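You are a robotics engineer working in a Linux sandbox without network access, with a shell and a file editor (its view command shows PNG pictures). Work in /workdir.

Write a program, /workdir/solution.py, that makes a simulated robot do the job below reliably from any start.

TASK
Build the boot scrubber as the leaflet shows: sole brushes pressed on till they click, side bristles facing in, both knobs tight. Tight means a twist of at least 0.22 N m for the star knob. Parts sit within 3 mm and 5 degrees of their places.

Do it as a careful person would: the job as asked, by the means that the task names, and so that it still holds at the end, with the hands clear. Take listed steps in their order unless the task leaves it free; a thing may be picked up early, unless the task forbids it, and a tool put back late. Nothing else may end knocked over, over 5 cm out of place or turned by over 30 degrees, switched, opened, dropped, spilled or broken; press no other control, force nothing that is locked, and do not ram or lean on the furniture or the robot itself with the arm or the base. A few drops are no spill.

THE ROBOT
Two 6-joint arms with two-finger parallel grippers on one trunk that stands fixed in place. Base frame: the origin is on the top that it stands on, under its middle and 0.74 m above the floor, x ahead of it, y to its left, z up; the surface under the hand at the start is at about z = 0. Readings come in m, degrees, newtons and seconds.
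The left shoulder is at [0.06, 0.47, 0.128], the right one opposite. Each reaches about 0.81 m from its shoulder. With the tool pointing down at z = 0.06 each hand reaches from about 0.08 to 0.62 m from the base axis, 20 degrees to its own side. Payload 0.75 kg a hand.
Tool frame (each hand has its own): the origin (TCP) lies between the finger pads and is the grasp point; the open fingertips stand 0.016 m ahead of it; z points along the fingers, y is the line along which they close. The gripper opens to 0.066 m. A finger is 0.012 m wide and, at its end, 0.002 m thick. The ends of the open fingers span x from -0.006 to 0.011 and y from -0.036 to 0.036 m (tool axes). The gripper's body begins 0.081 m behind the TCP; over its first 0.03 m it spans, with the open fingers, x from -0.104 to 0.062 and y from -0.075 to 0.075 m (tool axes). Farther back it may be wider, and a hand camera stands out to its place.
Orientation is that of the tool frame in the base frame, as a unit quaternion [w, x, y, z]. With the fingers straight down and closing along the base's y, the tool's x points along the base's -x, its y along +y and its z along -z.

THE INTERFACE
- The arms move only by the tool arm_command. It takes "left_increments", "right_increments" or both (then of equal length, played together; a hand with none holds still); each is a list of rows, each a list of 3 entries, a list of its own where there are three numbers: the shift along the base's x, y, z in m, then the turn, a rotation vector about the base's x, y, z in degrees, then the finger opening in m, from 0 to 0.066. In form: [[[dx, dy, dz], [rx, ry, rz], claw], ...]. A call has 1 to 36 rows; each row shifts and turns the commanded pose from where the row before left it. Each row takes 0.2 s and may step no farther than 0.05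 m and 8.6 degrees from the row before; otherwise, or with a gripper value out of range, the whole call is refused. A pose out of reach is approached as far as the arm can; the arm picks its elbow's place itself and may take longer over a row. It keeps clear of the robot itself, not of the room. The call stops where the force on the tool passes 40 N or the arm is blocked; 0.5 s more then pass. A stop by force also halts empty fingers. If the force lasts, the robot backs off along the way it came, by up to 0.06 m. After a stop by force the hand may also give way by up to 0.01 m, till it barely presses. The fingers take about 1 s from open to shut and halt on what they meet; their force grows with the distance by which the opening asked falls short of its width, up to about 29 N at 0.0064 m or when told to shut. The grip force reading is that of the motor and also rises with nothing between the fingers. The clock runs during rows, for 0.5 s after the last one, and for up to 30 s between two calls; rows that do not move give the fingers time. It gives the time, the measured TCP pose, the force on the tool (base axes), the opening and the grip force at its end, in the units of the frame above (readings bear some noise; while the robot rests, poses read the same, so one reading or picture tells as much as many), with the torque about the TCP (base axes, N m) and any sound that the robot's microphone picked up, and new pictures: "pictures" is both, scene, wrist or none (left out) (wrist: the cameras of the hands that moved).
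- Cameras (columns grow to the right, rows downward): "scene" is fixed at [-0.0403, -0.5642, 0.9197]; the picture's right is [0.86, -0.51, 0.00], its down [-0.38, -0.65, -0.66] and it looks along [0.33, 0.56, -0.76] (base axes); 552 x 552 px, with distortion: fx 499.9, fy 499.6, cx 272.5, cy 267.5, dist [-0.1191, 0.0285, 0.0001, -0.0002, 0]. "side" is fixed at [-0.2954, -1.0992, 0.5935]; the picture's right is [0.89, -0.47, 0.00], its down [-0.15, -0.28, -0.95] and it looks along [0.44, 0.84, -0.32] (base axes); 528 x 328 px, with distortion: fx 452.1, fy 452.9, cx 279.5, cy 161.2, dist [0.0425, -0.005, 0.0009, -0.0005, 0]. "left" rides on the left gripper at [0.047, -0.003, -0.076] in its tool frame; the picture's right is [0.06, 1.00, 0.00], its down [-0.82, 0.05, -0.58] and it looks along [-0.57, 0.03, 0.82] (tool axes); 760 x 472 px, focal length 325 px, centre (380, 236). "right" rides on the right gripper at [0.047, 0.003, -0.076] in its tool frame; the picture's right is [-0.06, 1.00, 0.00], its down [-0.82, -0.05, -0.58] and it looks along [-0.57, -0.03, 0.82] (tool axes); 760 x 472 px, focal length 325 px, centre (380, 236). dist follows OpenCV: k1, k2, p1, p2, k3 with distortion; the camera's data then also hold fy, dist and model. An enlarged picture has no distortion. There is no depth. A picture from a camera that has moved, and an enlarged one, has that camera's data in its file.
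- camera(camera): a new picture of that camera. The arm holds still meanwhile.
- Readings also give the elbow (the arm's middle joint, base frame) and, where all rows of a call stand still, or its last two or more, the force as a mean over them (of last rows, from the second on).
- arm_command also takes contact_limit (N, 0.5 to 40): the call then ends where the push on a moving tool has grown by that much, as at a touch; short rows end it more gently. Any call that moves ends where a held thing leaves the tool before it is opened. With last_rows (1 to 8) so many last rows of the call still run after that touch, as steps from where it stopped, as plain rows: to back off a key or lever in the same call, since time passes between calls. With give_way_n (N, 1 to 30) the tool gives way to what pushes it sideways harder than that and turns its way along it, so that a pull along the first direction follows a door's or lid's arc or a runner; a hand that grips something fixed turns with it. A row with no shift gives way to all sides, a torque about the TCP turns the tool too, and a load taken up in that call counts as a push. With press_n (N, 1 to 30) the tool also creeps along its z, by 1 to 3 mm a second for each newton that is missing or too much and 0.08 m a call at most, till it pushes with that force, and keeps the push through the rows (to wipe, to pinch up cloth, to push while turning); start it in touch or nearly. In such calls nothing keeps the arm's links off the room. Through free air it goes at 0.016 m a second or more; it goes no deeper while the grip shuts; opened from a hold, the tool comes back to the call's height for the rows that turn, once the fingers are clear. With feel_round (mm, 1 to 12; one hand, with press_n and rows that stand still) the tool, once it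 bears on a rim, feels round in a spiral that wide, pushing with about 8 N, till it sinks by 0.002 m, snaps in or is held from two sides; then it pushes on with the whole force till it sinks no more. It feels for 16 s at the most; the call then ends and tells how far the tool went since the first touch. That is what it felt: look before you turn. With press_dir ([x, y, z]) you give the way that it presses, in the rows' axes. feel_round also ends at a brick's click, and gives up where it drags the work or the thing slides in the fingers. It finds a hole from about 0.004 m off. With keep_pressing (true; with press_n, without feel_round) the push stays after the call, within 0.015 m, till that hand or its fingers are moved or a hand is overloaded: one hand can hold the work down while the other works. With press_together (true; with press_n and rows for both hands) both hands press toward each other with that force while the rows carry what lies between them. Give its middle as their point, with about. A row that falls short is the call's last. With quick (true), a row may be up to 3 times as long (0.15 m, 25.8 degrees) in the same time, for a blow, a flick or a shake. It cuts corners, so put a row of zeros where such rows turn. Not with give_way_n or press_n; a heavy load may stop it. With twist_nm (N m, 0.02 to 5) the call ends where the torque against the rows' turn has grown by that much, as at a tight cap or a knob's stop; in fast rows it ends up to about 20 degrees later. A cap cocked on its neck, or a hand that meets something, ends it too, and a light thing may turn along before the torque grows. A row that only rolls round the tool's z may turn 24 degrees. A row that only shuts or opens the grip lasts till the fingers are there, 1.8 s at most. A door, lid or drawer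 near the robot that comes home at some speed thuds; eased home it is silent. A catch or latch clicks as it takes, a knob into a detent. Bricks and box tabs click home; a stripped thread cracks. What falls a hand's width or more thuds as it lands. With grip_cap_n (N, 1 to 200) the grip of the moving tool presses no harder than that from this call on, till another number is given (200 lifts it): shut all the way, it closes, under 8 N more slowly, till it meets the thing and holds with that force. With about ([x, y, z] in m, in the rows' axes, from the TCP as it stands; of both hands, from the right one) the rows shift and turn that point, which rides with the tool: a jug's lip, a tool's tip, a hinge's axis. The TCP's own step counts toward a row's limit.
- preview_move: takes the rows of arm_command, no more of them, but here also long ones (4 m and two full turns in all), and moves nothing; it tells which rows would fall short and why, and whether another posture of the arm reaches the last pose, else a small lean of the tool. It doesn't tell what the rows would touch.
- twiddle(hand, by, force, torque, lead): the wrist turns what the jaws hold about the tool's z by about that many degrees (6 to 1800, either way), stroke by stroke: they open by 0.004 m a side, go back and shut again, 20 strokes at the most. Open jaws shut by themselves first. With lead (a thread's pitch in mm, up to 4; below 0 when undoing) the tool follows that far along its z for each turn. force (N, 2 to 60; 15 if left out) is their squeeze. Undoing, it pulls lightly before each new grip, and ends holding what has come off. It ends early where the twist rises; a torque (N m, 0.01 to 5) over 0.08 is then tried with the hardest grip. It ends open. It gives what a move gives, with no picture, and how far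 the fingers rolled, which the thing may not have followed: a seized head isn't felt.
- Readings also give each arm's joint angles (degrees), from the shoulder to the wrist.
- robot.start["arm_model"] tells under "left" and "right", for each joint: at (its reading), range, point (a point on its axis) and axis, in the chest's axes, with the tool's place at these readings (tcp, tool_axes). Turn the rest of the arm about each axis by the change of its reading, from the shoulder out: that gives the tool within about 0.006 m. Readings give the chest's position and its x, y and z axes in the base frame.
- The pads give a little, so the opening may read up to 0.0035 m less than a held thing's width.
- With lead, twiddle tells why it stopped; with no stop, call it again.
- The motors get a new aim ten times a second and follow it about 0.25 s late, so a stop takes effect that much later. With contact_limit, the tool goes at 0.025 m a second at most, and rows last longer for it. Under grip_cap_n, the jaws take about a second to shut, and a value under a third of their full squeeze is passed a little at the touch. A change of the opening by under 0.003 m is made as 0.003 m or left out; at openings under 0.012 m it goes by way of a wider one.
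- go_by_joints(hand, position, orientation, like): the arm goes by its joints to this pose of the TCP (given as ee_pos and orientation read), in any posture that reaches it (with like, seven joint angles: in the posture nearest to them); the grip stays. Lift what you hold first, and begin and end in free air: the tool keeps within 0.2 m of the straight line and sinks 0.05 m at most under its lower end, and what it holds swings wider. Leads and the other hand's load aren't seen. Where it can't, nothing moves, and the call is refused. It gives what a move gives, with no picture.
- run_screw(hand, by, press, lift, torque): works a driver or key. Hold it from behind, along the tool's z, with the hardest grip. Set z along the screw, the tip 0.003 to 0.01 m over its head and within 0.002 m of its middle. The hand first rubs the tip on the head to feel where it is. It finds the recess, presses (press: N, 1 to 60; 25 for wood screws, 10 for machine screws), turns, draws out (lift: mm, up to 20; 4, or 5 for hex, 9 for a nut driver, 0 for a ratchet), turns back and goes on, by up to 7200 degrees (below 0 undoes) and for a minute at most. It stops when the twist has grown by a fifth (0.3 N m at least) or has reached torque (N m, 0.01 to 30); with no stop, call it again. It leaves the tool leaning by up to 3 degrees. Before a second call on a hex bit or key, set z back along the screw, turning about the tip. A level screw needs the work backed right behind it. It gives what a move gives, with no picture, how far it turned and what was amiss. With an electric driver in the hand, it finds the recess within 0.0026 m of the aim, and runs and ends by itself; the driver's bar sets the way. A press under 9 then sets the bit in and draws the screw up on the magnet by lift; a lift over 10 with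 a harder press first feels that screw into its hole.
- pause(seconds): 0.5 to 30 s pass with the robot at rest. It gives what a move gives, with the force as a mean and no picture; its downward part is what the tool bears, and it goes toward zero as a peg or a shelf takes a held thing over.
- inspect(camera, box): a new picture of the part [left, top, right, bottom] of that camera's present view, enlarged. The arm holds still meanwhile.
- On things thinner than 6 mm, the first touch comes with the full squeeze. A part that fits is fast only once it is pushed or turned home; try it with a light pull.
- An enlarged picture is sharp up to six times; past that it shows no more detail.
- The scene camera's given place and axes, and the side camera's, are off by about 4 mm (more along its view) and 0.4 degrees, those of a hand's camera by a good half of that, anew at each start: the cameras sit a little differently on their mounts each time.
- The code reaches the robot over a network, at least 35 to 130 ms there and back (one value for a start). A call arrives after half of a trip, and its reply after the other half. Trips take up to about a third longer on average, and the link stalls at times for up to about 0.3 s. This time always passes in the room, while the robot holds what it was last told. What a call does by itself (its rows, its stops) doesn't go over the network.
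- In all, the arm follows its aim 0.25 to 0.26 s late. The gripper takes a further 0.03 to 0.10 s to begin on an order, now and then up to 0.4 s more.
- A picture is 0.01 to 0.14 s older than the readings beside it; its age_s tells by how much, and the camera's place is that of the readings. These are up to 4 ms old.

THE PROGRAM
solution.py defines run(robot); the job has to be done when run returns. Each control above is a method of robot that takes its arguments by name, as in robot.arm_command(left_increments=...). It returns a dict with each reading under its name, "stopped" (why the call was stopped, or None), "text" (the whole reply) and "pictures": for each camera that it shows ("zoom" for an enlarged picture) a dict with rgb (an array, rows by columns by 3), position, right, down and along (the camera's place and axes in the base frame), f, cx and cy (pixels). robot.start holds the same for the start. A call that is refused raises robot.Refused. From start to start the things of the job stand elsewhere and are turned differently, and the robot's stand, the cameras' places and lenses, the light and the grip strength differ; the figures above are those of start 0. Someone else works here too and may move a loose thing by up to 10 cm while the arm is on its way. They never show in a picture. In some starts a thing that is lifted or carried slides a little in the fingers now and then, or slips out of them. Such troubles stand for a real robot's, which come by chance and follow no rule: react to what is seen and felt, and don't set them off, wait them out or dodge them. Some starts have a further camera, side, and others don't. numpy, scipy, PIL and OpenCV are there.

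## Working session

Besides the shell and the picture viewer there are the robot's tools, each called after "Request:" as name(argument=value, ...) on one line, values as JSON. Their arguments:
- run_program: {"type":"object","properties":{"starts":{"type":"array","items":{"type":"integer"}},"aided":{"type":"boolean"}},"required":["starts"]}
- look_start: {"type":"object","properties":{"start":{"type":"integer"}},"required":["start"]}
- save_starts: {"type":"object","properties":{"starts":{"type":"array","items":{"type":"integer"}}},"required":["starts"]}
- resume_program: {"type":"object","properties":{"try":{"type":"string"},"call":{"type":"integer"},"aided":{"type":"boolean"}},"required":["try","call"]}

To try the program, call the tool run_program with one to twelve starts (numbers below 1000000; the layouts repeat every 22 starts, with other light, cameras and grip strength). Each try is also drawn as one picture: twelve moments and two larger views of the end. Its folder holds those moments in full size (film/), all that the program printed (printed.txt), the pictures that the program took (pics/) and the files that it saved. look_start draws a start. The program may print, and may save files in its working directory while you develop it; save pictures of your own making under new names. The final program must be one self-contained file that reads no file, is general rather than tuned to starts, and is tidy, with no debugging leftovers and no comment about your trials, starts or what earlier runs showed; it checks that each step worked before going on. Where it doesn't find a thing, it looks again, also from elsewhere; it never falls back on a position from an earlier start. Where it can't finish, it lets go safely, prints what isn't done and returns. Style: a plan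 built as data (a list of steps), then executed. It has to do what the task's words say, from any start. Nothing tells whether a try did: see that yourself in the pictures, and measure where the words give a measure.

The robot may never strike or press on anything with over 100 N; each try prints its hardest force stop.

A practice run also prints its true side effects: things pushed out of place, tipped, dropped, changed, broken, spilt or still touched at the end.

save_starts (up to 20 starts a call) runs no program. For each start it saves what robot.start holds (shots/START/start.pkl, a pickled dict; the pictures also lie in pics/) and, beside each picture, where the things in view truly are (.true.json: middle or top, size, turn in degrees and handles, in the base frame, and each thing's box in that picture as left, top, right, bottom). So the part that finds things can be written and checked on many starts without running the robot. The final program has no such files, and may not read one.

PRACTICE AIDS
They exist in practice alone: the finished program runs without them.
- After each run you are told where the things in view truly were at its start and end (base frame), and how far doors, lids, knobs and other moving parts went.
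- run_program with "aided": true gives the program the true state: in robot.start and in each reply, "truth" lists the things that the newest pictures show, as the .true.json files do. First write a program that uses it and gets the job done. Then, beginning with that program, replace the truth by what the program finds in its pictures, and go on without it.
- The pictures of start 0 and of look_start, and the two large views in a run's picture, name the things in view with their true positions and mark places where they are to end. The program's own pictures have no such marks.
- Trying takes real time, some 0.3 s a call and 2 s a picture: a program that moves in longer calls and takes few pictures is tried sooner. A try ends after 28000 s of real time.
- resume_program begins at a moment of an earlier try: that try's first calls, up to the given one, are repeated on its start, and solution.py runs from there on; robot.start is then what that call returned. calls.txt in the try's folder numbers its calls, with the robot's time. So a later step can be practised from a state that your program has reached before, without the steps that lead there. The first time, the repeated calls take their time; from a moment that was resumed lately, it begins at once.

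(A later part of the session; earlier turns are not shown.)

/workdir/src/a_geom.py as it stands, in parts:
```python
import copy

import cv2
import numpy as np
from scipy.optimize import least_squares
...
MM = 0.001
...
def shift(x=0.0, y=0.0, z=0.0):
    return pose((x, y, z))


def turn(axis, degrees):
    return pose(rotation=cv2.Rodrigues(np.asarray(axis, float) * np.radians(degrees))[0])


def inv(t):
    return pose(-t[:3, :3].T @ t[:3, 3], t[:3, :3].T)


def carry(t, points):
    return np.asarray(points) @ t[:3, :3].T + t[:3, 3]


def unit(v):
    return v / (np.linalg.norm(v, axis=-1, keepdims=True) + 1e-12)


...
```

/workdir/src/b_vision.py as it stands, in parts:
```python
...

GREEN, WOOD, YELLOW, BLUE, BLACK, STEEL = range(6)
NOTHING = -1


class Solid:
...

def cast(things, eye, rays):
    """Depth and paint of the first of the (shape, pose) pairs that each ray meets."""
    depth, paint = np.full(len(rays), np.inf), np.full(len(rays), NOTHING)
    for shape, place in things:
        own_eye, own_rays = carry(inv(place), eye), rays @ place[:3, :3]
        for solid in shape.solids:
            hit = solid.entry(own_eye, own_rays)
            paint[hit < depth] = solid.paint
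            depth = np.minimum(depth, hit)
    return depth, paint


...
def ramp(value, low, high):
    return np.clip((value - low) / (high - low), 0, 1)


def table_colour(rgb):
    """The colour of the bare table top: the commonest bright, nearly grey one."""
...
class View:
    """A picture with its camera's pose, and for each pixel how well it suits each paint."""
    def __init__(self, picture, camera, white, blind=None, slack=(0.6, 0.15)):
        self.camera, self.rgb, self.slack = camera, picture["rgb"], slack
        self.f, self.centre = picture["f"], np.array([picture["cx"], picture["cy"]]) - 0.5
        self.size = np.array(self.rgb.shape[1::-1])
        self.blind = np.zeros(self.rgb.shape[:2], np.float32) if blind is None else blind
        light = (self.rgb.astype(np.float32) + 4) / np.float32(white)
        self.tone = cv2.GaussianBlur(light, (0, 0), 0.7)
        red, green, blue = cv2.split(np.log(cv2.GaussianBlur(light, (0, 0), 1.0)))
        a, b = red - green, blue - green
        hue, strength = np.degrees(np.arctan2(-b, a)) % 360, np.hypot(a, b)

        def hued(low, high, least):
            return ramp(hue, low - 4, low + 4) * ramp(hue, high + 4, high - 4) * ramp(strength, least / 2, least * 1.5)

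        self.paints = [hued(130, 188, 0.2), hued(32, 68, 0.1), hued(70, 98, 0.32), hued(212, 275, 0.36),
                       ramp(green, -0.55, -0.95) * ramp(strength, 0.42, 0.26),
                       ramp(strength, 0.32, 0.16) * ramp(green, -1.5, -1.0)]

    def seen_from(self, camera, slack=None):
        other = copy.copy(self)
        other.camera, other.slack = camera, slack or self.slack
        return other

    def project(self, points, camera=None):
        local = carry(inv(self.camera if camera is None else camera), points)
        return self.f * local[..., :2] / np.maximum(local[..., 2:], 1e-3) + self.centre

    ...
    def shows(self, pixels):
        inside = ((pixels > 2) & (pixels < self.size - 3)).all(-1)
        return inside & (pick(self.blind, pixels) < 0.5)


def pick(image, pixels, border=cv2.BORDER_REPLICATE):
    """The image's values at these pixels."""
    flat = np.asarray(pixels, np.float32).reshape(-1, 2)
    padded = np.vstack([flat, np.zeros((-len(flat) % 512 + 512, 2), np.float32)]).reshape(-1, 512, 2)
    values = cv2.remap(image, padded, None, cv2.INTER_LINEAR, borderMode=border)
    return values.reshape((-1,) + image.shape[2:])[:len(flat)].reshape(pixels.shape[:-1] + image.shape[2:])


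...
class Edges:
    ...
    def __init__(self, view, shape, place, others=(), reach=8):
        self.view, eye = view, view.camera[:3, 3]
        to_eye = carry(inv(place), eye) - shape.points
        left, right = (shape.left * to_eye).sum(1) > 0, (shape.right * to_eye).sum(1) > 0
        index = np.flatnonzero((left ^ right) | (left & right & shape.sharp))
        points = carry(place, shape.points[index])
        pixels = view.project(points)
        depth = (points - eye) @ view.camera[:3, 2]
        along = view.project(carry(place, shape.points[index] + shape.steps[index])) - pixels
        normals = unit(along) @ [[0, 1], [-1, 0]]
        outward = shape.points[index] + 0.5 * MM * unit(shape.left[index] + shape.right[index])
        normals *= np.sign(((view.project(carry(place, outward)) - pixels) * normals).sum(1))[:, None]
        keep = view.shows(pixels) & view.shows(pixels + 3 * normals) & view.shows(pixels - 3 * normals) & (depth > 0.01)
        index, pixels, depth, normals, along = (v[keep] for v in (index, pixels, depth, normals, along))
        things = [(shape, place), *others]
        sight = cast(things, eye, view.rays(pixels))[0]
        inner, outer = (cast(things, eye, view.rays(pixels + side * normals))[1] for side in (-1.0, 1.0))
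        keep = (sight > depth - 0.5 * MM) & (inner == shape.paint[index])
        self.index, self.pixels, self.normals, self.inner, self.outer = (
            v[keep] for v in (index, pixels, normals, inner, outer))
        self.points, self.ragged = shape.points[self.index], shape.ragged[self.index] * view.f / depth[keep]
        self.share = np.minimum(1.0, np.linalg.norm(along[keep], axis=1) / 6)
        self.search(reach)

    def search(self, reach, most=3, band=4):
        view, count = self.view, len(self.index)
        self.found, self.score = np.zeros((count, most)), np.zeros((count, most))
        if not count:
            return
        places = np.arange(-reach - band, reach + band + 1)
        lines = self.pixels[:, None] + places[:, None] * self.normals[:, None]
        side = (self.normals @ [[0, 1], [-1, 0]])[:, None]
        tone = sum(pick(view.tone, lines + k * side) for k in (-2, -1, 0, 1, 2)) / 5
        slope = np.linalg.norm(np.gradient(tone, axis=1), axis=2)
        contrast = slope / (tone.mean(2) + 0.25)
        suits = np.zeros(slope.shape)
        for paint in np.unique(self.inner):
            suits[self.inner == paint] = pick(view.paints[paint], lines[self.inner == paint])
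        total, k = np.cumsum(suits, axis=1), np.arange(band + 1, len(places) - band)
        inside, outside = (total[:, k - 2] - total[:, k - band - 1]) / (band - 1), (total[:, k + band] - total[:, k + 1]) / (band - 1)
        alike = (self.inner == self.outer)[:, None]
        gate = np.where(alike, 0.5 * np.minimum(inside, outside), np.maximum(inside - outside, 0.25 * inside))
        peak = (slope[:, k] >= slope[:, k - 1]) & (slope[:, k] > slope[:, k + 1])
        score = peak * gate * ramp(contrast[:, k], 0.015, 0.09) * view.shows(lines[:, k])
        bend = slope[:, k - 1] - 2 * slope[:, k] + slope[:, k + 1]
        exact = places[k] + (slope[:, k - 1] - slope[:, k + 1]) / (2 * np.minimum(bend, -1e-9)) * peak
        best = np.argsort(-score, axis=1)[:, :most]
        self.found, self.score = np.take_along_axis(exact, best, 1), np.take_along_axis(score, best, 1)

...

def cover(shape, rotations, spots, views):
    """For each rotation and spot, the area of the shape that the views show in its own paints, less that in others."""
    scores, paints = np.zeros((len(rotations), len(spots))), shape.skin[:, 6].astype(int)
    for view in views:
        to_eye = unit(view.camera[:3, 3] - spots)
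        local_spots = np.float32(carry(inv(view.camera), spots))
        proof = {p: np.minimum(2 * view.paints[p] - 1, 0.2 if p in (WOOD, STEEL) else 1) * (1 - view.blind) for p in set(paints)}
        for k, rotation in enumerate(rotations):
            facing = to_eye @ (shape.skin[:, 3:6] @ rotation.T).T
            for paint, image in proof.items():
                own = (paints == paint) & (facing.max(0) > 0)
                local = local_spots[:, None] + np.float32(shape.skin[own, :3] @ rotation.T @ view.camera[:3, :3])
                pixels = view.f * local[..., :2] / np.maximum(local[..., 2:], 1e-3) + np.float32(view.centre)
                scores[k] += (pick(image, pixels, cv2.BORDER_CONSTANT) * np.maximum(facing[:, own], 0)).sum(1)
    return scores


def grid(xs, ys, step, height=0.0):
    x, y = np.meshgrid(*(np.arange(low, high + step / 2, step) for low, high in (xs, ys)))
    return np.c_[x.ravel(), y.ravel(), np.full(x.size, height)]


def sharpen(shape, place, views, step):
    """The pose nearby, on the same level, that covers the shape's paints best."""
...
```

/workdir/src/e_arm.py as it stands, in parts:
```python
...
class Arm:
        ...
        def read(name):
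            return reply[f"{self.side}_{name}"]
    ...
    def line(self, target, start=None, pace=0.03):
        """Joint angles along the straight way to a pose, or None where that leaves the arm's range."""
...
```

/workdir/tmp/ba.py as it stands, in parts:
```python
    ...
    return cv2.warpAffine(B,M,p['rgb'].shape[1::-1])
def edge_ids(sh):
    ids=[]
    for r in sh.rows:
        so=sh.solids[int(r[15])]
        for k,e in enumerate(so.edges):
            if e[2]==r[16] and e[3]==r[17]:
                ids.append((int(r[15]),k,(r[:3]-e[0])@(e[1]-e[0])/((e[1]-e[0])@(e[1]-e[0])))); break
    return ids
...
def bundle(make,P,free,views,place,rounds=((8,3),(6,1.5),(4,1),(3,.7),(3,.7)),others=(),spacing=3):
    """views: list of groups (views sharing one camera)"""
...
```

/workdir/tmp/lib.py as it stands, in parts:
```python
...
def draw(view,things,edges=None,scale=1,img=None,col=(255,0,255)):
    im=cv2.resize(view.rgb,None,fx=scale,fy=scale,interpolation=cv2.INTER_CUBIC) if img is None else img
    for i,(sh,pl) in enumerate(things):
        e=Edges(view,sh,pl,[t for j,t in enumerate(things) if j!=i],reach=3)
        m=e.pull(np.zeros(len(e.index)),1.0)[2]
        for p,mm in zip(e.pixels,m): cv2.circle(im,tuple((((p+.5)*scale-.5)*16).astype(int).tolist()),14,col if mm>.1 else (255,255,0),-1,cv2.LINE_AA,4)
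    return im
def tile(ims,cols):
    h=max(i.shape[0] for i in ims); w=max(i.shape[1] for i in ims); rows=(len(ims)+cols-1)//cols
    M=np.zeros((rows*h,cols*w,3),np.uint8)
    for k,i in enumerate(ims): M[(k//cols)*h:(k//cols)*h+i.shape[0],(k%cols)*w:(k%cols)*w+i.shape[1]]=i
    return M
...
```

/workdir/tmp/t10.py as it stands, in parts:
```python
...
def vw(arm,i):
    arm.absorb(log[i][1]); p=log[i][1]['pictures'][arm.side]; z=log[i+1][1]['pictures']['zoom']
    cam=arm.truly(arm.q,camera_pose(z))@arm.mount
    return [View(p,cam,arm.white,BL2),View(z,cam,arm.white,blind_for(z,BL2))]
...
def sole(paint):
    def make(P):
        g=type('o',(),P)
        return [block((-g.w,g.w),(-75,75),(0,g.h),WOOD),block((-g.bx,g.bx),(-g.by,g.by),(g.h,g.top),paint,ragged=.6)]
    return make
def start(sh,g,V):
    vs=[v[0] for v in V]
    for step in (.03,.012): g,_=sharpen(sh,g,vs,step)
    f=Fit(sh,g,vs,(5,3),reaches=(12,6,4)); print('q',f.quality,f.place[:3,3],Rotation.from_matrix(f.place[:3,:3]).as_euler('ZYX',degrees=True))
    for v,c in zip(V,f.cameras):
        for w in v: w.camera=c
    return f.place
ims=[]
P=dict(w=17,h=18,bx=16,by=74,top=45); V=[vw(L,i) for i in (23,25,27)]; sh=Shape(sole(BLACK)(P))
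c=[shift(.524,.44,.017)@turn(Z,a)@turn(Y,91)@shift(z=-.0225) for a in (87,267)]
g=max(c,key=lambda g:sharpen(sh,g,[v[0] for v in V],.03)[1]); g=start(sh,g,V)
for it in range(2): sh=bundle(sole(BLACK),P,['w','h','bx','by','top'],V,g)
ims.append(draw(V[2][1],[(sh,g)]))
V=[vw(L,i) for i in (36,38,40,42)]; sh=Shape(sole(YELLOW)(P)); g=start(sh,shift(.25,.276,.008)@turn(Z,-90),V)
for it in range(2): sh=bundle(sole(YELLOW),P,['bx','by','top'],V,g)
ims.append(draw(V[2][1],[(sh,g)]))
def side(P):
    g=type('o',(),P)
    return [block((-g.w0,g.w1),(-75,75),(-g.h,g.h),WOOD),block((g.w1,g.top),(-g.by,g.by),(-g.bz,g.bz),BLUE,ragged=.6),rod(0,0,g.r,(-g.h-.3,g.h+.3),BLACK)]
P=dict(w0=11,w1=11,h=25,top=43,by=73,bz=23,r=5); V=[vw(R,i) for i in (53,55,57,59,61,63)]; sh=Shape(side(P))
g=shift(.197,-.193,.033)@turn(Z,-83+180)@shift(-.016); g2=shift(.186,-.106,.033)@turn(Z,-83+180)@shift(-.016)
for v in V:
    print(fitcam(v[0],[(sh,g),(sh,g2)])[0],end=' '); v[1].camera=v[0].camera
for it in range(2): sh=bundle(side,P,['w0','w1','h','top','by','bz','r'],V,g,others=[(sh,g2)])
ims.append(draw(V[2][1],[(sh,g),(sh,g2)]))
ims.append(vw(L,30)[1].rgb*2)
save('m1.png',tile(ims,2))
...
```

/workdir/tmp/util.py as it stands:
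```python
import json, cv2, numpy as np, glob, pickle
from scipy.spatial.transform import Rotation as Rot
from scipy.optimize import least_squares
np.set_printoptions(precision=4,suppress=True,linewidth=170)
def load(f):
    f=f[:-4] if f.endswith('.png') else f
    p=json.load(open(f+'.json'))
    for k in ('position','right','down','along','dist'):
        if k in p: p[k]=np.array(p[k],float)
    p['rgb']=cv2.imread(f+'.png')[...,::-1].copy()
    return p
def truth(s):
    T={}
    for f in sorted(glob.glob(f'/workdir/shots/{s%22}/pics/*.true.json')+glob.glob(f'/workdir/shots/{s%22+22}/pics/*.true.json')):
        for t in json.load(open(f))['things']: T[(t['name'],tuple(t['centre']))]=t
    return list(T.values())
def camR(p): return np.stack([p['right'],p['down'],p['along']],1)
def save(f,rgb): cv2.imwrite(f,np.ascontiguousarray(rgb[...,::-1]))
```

View /workdir/tmp/m1.png

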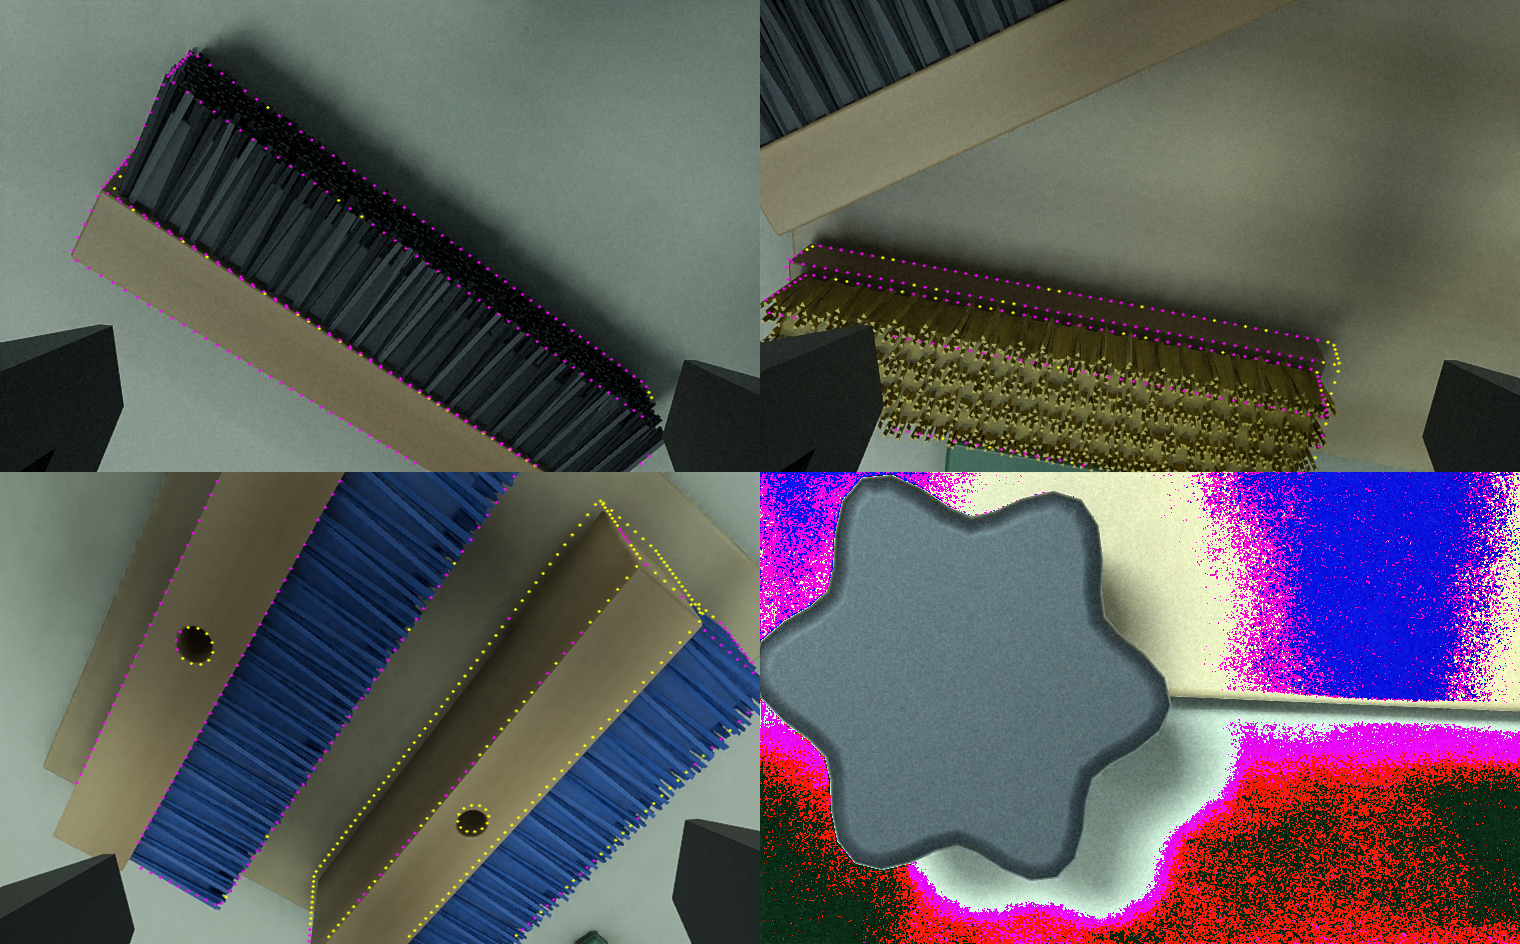

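```bash
cd /workdir/tmp; cat >> lib.py <<'E'
PAL=np.array([[0,200,0],[200,130,70],[255,255,0],[0,60,255],[255,0,255],[60,90,90]],np.float32)
def paintpic(v): return np.clip(sum(p[...,None]*c for p,c in zip(v.paints,PAL)),0,255).astype(np.uint8)
E
cat > t11.py <<'E'
from lib import *
ims=[]
for f in ['/workdir/runs/005_start2/pics/046_left','/workdir/runs/005_start2/pics/069_right','/workdir/shots/13/pics/000_left','/workdir/shots/27/pics/000_left']:
    p=load(f); v=View(p,np.eye(4),table_colour(p['rgb'])); ims+=[v.rgb[:300,100:660],paintpic(v)[:300,100:660]]
save('m1.png',tile(ims,2))
E
python3 t11.py
```

```text
(no output)
```

View /workdir/tmp/m1.png

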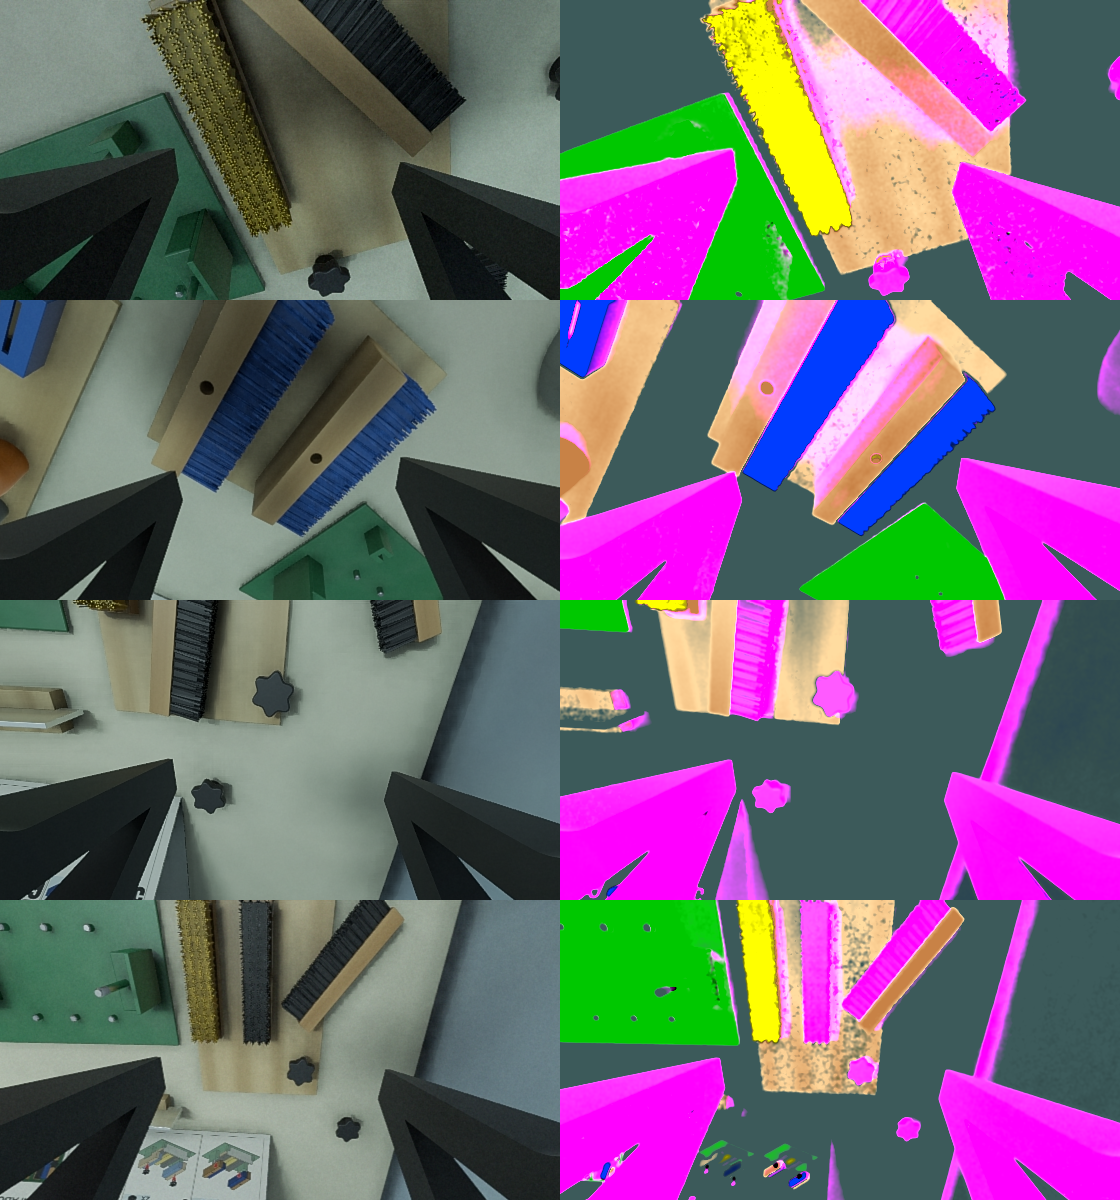

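```bash
cd /workdir/tmp; cat > t12.py <<'E'
from lib import *
def feat(p):
    w=table_colour(p['rgb']); l=(p['rgb'].astype(np.float32)+4)/np.float32(w); r,g,b=cv2.split(np.log(cv2.GaussianBlur(l,(0,0),1.0))); return r-g,b-g,g
H=[np.zeros((300,300)) for _ in range(4)]
for s in range(40):
    for cam in ('left','scene'):
        p=load(f'/workdir/shots/{s}/pics/000_{cam}'); a,b,g=feat(p); m=np.zeros(a.shape,bool)
        for t in json.load(open(f'/workdir/shots/{s}/pics/000_{cam}.true.json'))['things']:
            if any(k in t['name'] for k in('sole','knob','side brush')):
                l,t_,r,b_=[int(v) for v in t['box']]; m[max(t_,0):b_,max(l,0):r]=True
        if cam=='left': m[150:]=False
        k=0 if cam=='left' else 1
        H[k]+=np.histogram2d(-g[m],(a-b)[m],300,[[-.5,2.5],[-.6,1.2]])[0]
        H[k+2]+=np.histogram2d(b[m],a[m],300,[[-1,.5],[-.6,.9]])[0]
ims=[]
for k,h in enumerate(H):
    im=cv2.applyColorMap(cv2.resize((np.log1p(h)/np.log1p(h.max())*255).astype(np.uint8),None,fx=1.6,fy=1.6),cv2.COLORMAP_TURBO)[...,::-1].copy()
    (y0,y1),(x0,x1)=([-.5,2.5],[-.6,1.2]) if k<2 else ([-1,.5],[-.6,.9])
    for v in np.arange(-1,2.6,.5 if k<2 else .2):
        y=int((v-y0)/(y1-y0)*480); cv2.line(im,(0,y),(480,y),(255,255,255),1); cv2.putText(im,'%.1f'%v,(0,y-2),0,.4,(255,255,255))
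    for v in np.arange(-.6,1.3,.2):
        x=int((v-x0)/(x1-x0)*480); cv2.line(im,(x,0),(x,480),(255,255,255),1); cv2.putText(im,'%.1f'%v,(x+2,12),0,.4,(255,255,255))
    ims.append(im)
save('m1.png',tile(ims,2))
E
python3 -c "
import json;print(json.load(open('/workdir/shots/0/pics/000_left.true.json'))['things'][0])"; python3 t12.py
```

```text
{'name': 'scrubber frame', 'centre': [0.295, 0.108, 0.061], 'size': [0.26, 0.21, 0.122], 'yaw': -92.0, 'tilt': 0, 'foot_top_z': [0.0, 0.122], 'box': [0, 0, 262, 151]}Traceback (most recent call last):
  File "/workdir/tmp/t12.py", line 10, in <module>
    l,t_,r,b_=[int(v) for v in t['box']]; m[max(t_,0):b_,max(l,0):r]=True
                               ~^^^^^^^
KeyError: 'box'
```

View /workdir/tmp/m1.png

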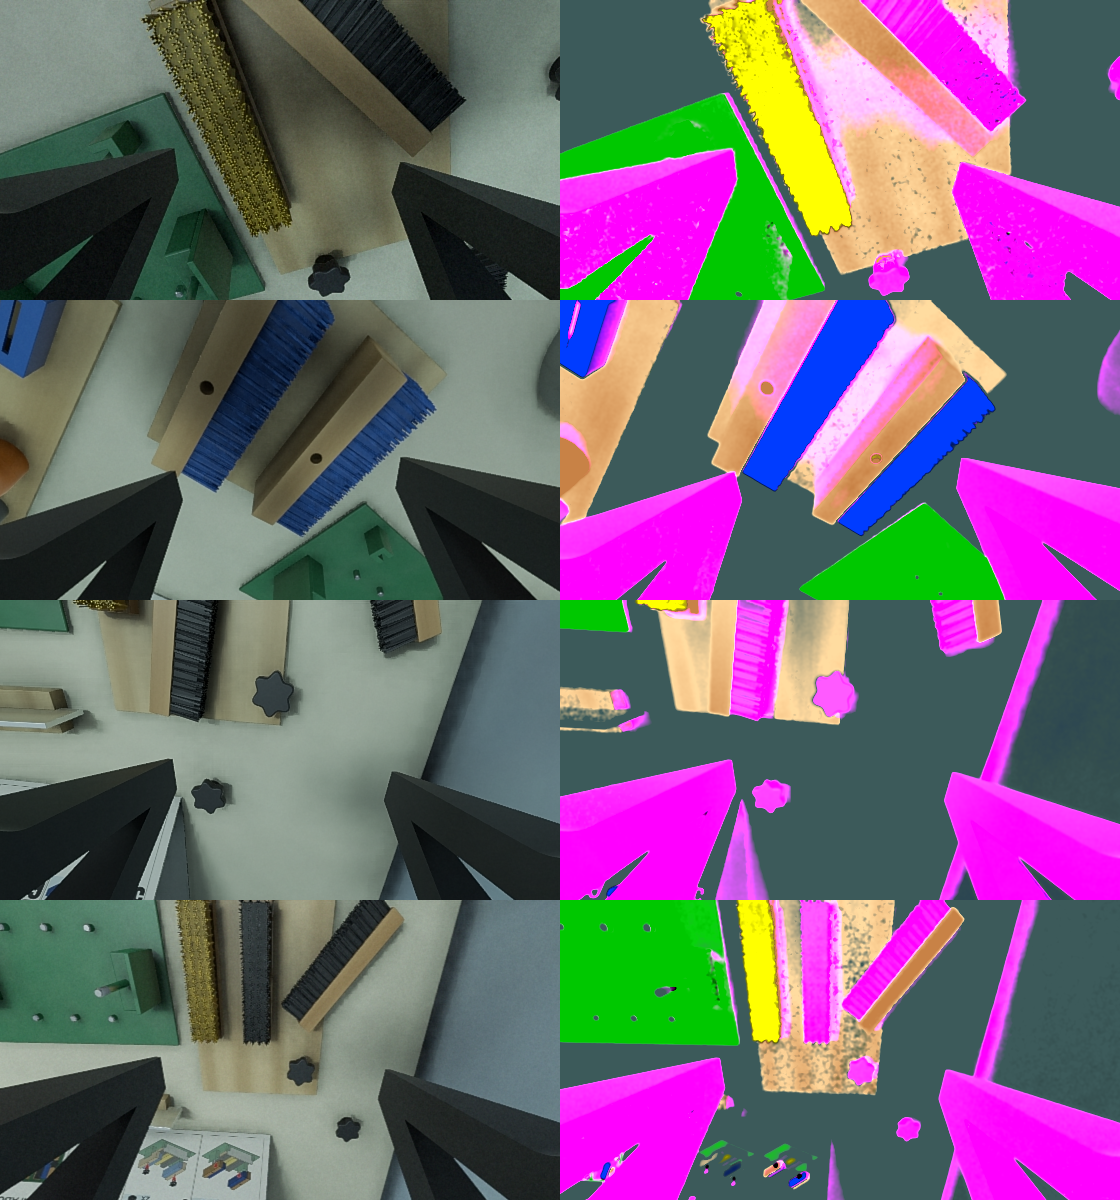

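```bash
cd /workdir/tmp; sed -i "s/if any(k in t\['name'\]/if 'box' in t and any(k in t['name']/" t12.py; python3 t12.py && echo ok
```

```text
ok
```

View /workdir/tmp/m1.png

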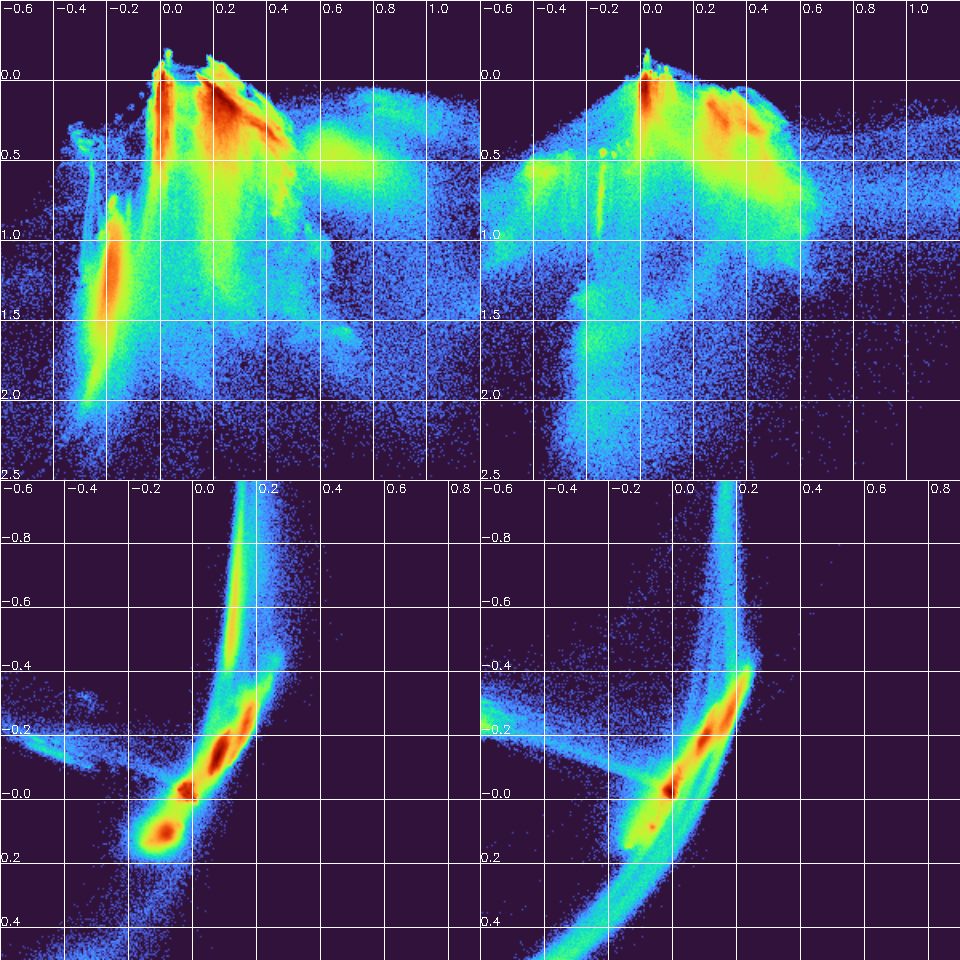

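```bash
cd /workdir; df -h /workdir | tail -1; python3 - <<'E'
s=open('src/b_vision.py').read()
a=s.index('GREEN, WOOD'); b=s.index('def cast(')
s=s[:a]+'''GREEN, WOOD, YELLOW, BLUE, BLACK, STEEL, HOLE = range(7)
NOTHING = -1


class Solid:
    """A convex prism or stump between two level outlines, given in mm; ragged is how far its edges stray."""

    def __init__(self, foot, top, zs, paint, smooth=False, ragged=0.2):
        n = len(foot)
        foot, top = (np.c_[outline, np.full(n, z)] * MM for outline, z in zip((foot, top), zs))
        sides = unit(np.cross(np.roll(foot, -1, 0) - foot, top - foot))
        self.normals = np.vstack([sides, -Z, Z])
        self.levels = np.r_[(sides * foot).sum(1), -foot[0, 2], top[0, 2]]
        self.corners, self.paint, self.ragged = np.vstack([foot, top]), paint, ragged * MM
        self.edges, self.quads = [], []
        for i in range(1, n - 1, 2):
            fan = [0, i, i + 1, (i + 2) % n]
            self.quads += [(foot[fan], -Z), (top[fan], Z)]
        for i in range(n):
            j = (i + 1) % n
            self.quads.append((np.array([foot[i], foot[j], top[j], top[i]]), sides[i]))
            self.edges += [(foot[i], foot[j], i, n, True), (top[i], top[j], i, n + 1, True),
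                           (foot[j], top[j], i, j, not smooth)]

    def gap(self, points):
        """About how far each point lies outside; below zero inside."""
        return (points @ self.normals.T - self.levels).max(-1)

    def entry(self, eye, rays):
        """How far along each ray the solid is entered, infinite where it is missed."""
        rate = rays @ self.normals.T
        reach = (self.levels - self.normals @ eye) / np.where(np.abs(rate) < 1e-12, 1e-12, rate)
        near, far = np.where(rate < 0, reach, -np.inf).max(1), np.where(rate >= 0, reach, np.inf).min(1)
        return np.where((near < far) & (near > 0), near, np.inf)


def oblong(xs, ys):
    (x0, x1), (y0, y1) = sorted(xs), sorted(ys)
    return [(x0, y0), (x1, y0), (x1, y1), (x0, y1)]


def block(xs, ys, zs, paint=NOTHING, top=None, **more):
    return Solid(oblong(xs, ys), oblong(*(top or (xs, ys))), zs, paint, **more)


def rod(x, y, radius, zs, paint=NOTHING, taper=1.0, sides=12, **more):
    angles = np.arange(sides) * 2 * np.pi / sides
    ring = np.c_[np.cos(angles), np.sin(angles)] * radius * 2 / (1 + np.cos(np.pi / sides))
    return Solid(ring + (x, y), ring * taper + (x, y), zs, paint, smooth=True, **more)


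class Shape:
    """Solids that make up one thing."""

    def __init__(self, solids, spacing=3.0):
        self.solids, self.spacing = solids, spacing * MM
        self.corners = np.vstack([s.corners for s in solids])
        self.box = self.corners.min(0), self.corners.max(0)
        self.middle = (self.box[0] + self.box[1]) / 2

    def paint_at(self, points):
        paint = np.full(len(points), NOTHING)
        for solid in self.solids:
            paint[solid.gap(points) <= 0] = solid.paint
        return paint

    @functools.cached_property
    def outline(self):
        """Points along the outer edges, each with its step, its two faces' normals, sharpness, paint and raggedness."""
        rows = []
        for solid in self.solids:
            for a, b, left, right, sharp in solid.edges:
                count = max(1, int(np.linalg.norm(b - a) / self.spacing))
                rows += [np.r_[a + share * (b - a), (b - a) / count, solid.normals[left], solid.normals[right],
                               sharp, solid.paint, solid.ragged] for share in (np.arange(count) + 0.5) / count]
        rows = np.array(rows)
        points, left, right, paint = rows[:, :3], rows[:, 6:9], rows[:, 9:12], rows[:, 13]
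        on_left, on_right, beyond = (self.paint_at(points + 0.1 * MM * unit(way))
                                     for way in (left - right, right - left, left + right))
        flush = ((on_left == paint) | (on_right == paint)) & (beyond == NOTHING)
        rows = rows[~flush & ((on_left == NOTHING) | (on_right == NOTHING))]
        return (*np.split(rows[:, :12], 4, axis=1), rows[:, 12] > 0, rows[:, 13].astype(int), rows[:, 14])

    @functools.cached_property
    def skin(self):
        """Points spread over the outer faces, each with its outward normal times its area, and its paint."""
        quads = [(quad, normal, np.linalg.norm(np.cross(quad[2] - quad[0], quad[3] - quad[1])) / 2, solid.paint)
                 for solid in self.solids for quad, normal in solid.quads]
        spacing, rows = np.sqrt(sum(quad[2] for quad in quads) / 260), []
        for (a, b, c, d), normal, area, paint in quads:
            across, up = (max(1, round(np.linalg.norm(v) / spacing)) for v in (b - a, d - a))
            rows += [np.r_[(1 - v) * (a + u * (b - a)) + v * (d + u * (c - d)), normal * area / across / up, paint]
                     for u in (np.arange(across) + 0.5) / across for v in (np.arange(up) + 0.5) / up]
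        rows = np.array(rows)
        rows = rows[self.paint_at(rows[:, :3] + 0.3 * MM * unit(rows[:, 3:6])) == NOTHING]
        return rows[:, :3], rows[:, 3:6], rows[:, 6].astype(int)

    @functools.cached_property
    def probes(self):
        """Points all over the faces, edges included, to try for collisions."""
        points = []
        for (a, b, c, d), _ in (quad for solid in self.solids for quad in solid.quads):
            u, v = np.meshgrid(*(np.linspace(0, 1, int(np.linalg.norm(side) / (3 * self.spacing)) + 2) for side in (b - a, d - a)))
            u, v = u.reshape(-1, 1), v.reshape(-1, 1)
            points.append((1 - v) * (a + u * (b - a)) + v * (d + u * (c - d)))
        return np.unique(np.vstack(points).round(4), axis=0)

    def gap(self, place, points, far=0.03):
        """About the least distance of these points from the shape at this pose, far at the most."""
        local = carry(inv(place), points)
        local = local[((local > self.box[0] - far) & (local < self.box[1] + far)).all(1)]
        return min(far, *(solid.gap(local).min() for solid in self.solids)) if len(local) else far


'''+s[b:]
a=s.index('        self.paints = ['); b=s.index('    def seen_from')
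s=s[:a]+'''        yellow = hued(70, 98, 0.32)
        self.paints = [hued(130, 188, 0.2), ramp(a - b, 0.08, 0.18) * ramp(a, -0.02, 0.03) * (1 - yellow), yellow,
                       hued(212, 275, 0.36),
                       ramp(green, -0.55, -0.8) * ramp(a - b + 0.14 * (green + 1.2), 0.03, -0.05) * ramp(strength, 0.42, 0.28),
                       ramp(a - b, 0.2, 0.08) * ramp(strength, 0.36, 0.2) * ramp(green, -1.5, -1.0), ramp(green, -0.9, -1.4)]

'''+s[b:]
a=s.index('        self.view, eye = view'); b=s.index('    def search')
s=s[:a]+'''        self.view, eye = view, view.camera[:3, 3]
        points, steps, left, right, sharp, paint, ragged = shape.outline
        to_eye = carry(inv(place), eye) - points
        sees_left, sees_right = (left * to_eye).sum(1) > 0, (right * to_eye).sum(1) > 0
        depth, pixels = (carry(place, points) - eye) @ view.camera[:3, 2], view.project(carry(place, points))
        along = view.project(carry(place, points + steps)) - pixels
        outward = view.project(carry(place, points + 0.5 * MM * unit(left + right))) - pixels
        normals = unit(along) @ [[0, 1], [-1, 0]]
        normals *= np.sign((outward * normals).sum(1))[:, None]
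        index = np.flatnonzero(((sees_left ^ sees_right) | (sees_left & sees_right & sharp)) & (depth > 0.01) &
                               view.shows(pixels + 3 * normals) & view.shows(pixels - 3 * normals))
        rays = view.rays(np.vstack([pixels[index] + side * normals[index] for side in (0, -1, 1)]))
        sight, seen = (v.reshape(3, -1) for v in cast([(shape, place), *others], eye, rays))
        keep = (sight[0] > depth[index] - 0.5 * MM) & (seen[1] == paint[index])
        keep &= (ragged[index] < FUZZY) | (seen[1] != seen[2])
        self.index, self.inner, self.outer = index[keep], seen[1][keep], seen[2][keep]
        self.points, self.pixels, self.normals = points[self.index], pixels[self.index], normals[self.index]
        self.fuzzy, self.ragged = ragged[self.index] >= FUZZY, (ragged * view.f / depth)[self.index]
        self.share = np.minimum(1.0, np.linalg.norm(along[self.index], axis=1) / 6)
        self.search(reach)

'''+s[b:]
s=s.replace('''        slope = np.linalg.norm(np.gradient(tone, axis=1), axis=2)
        contrast = slope / (tone.mean(2) + 0.25)
        suits = np.zeros(slope.shape)
        for paint in np.unique(self.inner):
            suits[self.inner == paint] = pick(view.paints[paint], lines[self.inner == paint])
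''','''        suits = np.zeros(lines.shape[:2])
        for paint in np.unique(self.inner):
            own = self.inner == paint
            suits[own] = sum(pick(view.paints[paint], lines[own] + k * side[own]) for k in (-3, 0, 3)) / 3
        fading = np.maximum(-np.gradient(cv2.GaussianBlur(suits, (7, 1), 1.5), axis=1), 0)
        slope = np.where(self.fuzzy[:, None], fading, np.linalg.norm(np.gradient(tone, axis=1), axis=2))
        contrast = slope / np.where(self.fuzzy[:, None], 1.0, tone.mean(2) + 0.25)
''')
s=s.replace("NOTHING = -1\n","NOTHING = -1\nFUZZY = 0.5 * MM\n")
a=s.index('def cover('); b=s.index('def grid')
s=s[:a]+'''def cover(shape, rotations, spots, views, halo=None):
    """For each rotation and spot, the area of the shape that the views show in its own paints, less that in others.

    With a halo (a distance), a paint counts for less where there is more of it around.
    """
    scores, (points, areas, paints) = np.zeros((len(rotations), len(spots))), shape.skin
    for view in views:
        to_eye = view.camera[:3, 3] - spots
        local_spots, proofs = np.float32(carry(inv(view.camera), spots)), {}
        for paint in set(paints):
            proof = np.minimum(2 * view.paints[paint] - 1, {WOOD: 1 if halo else 0.1, STEEL: 0.1, HOLE: 0}.get(paint, 1))
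            if halo and paint != STEEL:
                width = int(2 * halo * view.f / np.linalg.norm(to_eye, axis=1).mean()) * 2 + 1
                proof -= 0.9 * cv2.blur(view.paints[paint] * (1 - view.blind), (width, width)) * view.paints[paint]
            proofs[paint] = proof * (1 - view.blind)
        for k, rotation in enumerate(rotations):
            facing = unit(to_eye) @ (areas @ rotation.T).T
            for paint, proof in proofs.items():
                own = (paints == paint) & (facing.max(0) > 0)
                local = local_spots[:, None] + np.float32(points[own] @ rotation.T @ view.camera[:3, :3])
                pixels = view.f * local[..., :2] / np.maximum(local[..., 2:], 1e-3) + np.float32(view.centre)
                scores[k] += (pick(proof, pixels, cv2.BORDER_CONSTANT) * np.maximum(facing[:, own], 0)).sum(1)
    return scores


'''+s[b:]
open('src/b_vision.py','w').write(s)
s=open('src/a_geom.py').read().replace("import copy\n","import copy\nimport functools\nimport itertools\n"); open('src/a_geom.py','w').write(s)
s=open('tmp/ba.py').read()
a=s.index('def edge_ids'); b=s.index('def pts')
s=s[:a]+'''def edge_ids(sh):
    E=[(i,k,e) for i,so in enumerate(sh.solids) for k,e in enumerate(so.edges)]; A=np.array([e[2][0] for e in E]); D=np.array([e[2][1]-e[2][0] for e in E]); pa=np.array([sh.solids[e[0]].paint for e in E]); ids=[]
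    for p,paint in zip(sh.outline[0],sh.outline[5]):
        t=np.clip(((p-A)*D).sum(1)/(D*D).sum(1),0,1); j=np.argmin(np.linalg.norm(A+t[:,None]*D-p,axis=1)+(pa!=paint)); ids.append((E[j][0],E[j][1],t[j]))
    return ids
'''+s[b:]
open('tmp/ba.py','w').write(s)
s=open('tmp/t10.py').read()
s=s.replace("block((-g.bx,g.bx),(-g.by,g.by),(g.h,g.top),paint,ragged=.6)","block((-g.fx,g.fx),(-g.fy,g.fy),(g.h,g.top),paint,top=((-g.bx,g.bx),(-g.by,g.by)),ragged=.7)")
s=s.replace("bx=16,by=74,top=45","bx=16,by=74,top=45,fx=14,fy=72").replace("['w','h','bx','by','top']","['h','by','fy','top']").replace("['bx','by','top']","['bx','by','fx','fy']").replace("BLACK)]\nP=dict(w0","HOLE)]\nP=dict(w0").replace("[(sh,g),(sh,g2)])[0]","[(sh,g)],(40,20,10,5,4))[0]").replace("draw(V[2][1],[(sh,g),(sh,g2)])","draw(V[2][1],[(sh,g)])")
a=s.index('ims.append(vw(L,30)')
s=s[:a]+'''def knob(P):
    g=type('o',(),P); lobe=np.array([(g.v*.866,-g.v/2),(g.R,-g.t),(g.R,g.t),(g.v*.866,g.v/2)])
    lobes=[lobe@turn(Z,60*k)[:2,:2].T for k in range(6)]; core=[l[0] for l in lobes]
    return [rod(0,0,g.r,(0,g.z0),BLACK),Solid(core,core,(g.z0,g.z1),BLACK)]+[Solid(l,l,(g.z0,g.z1),BLACK) for l in lobes]
P=dict(v=15,R=19.7,t=2.3,r=10,z0=15,z1=28); V=[vw(L,i) for i in (30,32,34)]; sh=Shape(knob(P),1.5)
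g=max([shift(.41,.301,.008)@turn(Z,a) for a in (0,20,40)],key=lambda g:sharpen(sh,g,[v[0] for v in V],.02)[1]); g=start(sh,g,V)
for it in range(2): sh=bundle(knob,P,['v','t','r','z0','z1'],V,g,spacing=1.5)
ims.append(draw(V[1][1],[(sh,g)]));ims.append(draw(V[2][1],[(sh,g)]))
def bar(P):
    g=type('o',(),P)
    return [block((-90,90),(-g.t,g.t),(g.z0,g.z1),STEEL)]+[block((-g.l,g.l),(s*g.a,s*g.b),(0,g.h),WOOD) for s in(-1,1)]
P=dict(t=2.5,z0=8,z1=68,l=65,a=3.3,b=16,h=22); V=[vw(L,i) for i in (44,46,48,50)]; sh=Shape(bar(P)); g=start(sh,shift(.469,.143,0)@turn(Z,-88),V)
for it in range(2): sh=bundle(bar,P,['t','z0','l','a','b','h'],V,g)
ims.append(draw(V[2][1],[(sh,g)]))
save('m1.png',cv2.resize(tile(ims,2),None,fx=.8,fy=.8,interpolation=cv2.INTER_AREA))
'''
open('tmp/t10.py','w').write(s)
E
cd tmp; python3 t10.py
```

```text
/dev/vda        252G  2.2G   79G   3% /
[-0.0029  0.2359 -0.2737 -2.9026  1.1508  0.4091]
q 0.8346208082878145 [0.5195 0.4311 0.0204] [97.4524 83.4851  9.7295]
match 0.83 h=19.45(0.10) by=71.90(0.24) fy=72.14(0.30) top=49.30(0.21)
match 0.83 h=19.53(0.09) by=71.75(0.24) fy=71.90(0.28) top=49.58(0.20)
q 0.7107260606842765 [ 0.2504  0.2817 -0.0005] [-89.6633   0.1073  -0.1415]
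match 0.72 bx=15.76(0.12) by=71.50(0.21) fx=12.77(0.07) fy=72.44(0.51)
match 0.73 bx=15.67(0.12) by=71.61(0.21) fx=12.71(0.07) fy=72.49(0.50)
0.989247311827957 0.8949044585987261 1.0 0.8448979591836735 0.9770992366412213 0.8130841121495327 match 0.88 w0=10.93(0.06) w1=10.99(0.06) h=25.91(0.42) top=41.56(0.12) by=72.34(0.10) bz=21.73(0.39) r=4.49(0.04)
match 0.88 w0=10.94(0.06) w1=10.99(0.06) h=25.91(0.42) top=41.55(0.12) by=72.33(0.10) bz=21.73(0.39) r=4.49(0.04)
q 0.6569709864938402 [0.4095 0.3091 0.005 ] [28.0344  1.8707  2.5999]
match 0.7 v=14.83(0.04) t=2.11(0.05) r=10.62(0.31) z0=17.04(0.57) z1=28.38(0.58)
match 0.66 v=14.66(0.05) t=2.09(0.05) r=10.81(0.30) z0=16.87(0.58) z1=28.33(0.58)
q 0.3831798447542637 [ 0.4709  0.1463 -0.0005] [-87.4354   0.3417  -3.3763]
match 0.55 t=2.18(0.03) z0=11.97(0.46) l=66.58(0.23) a=1.97(0.07) b=18.05(0.08) h=20.07(0.17)
match 0.57 t=2.19(0.03) z0=12.31(0.46) l=70.74(0.13) a=1.79(0.08) b=18.27(0.08) h=19.25(0.16)
```

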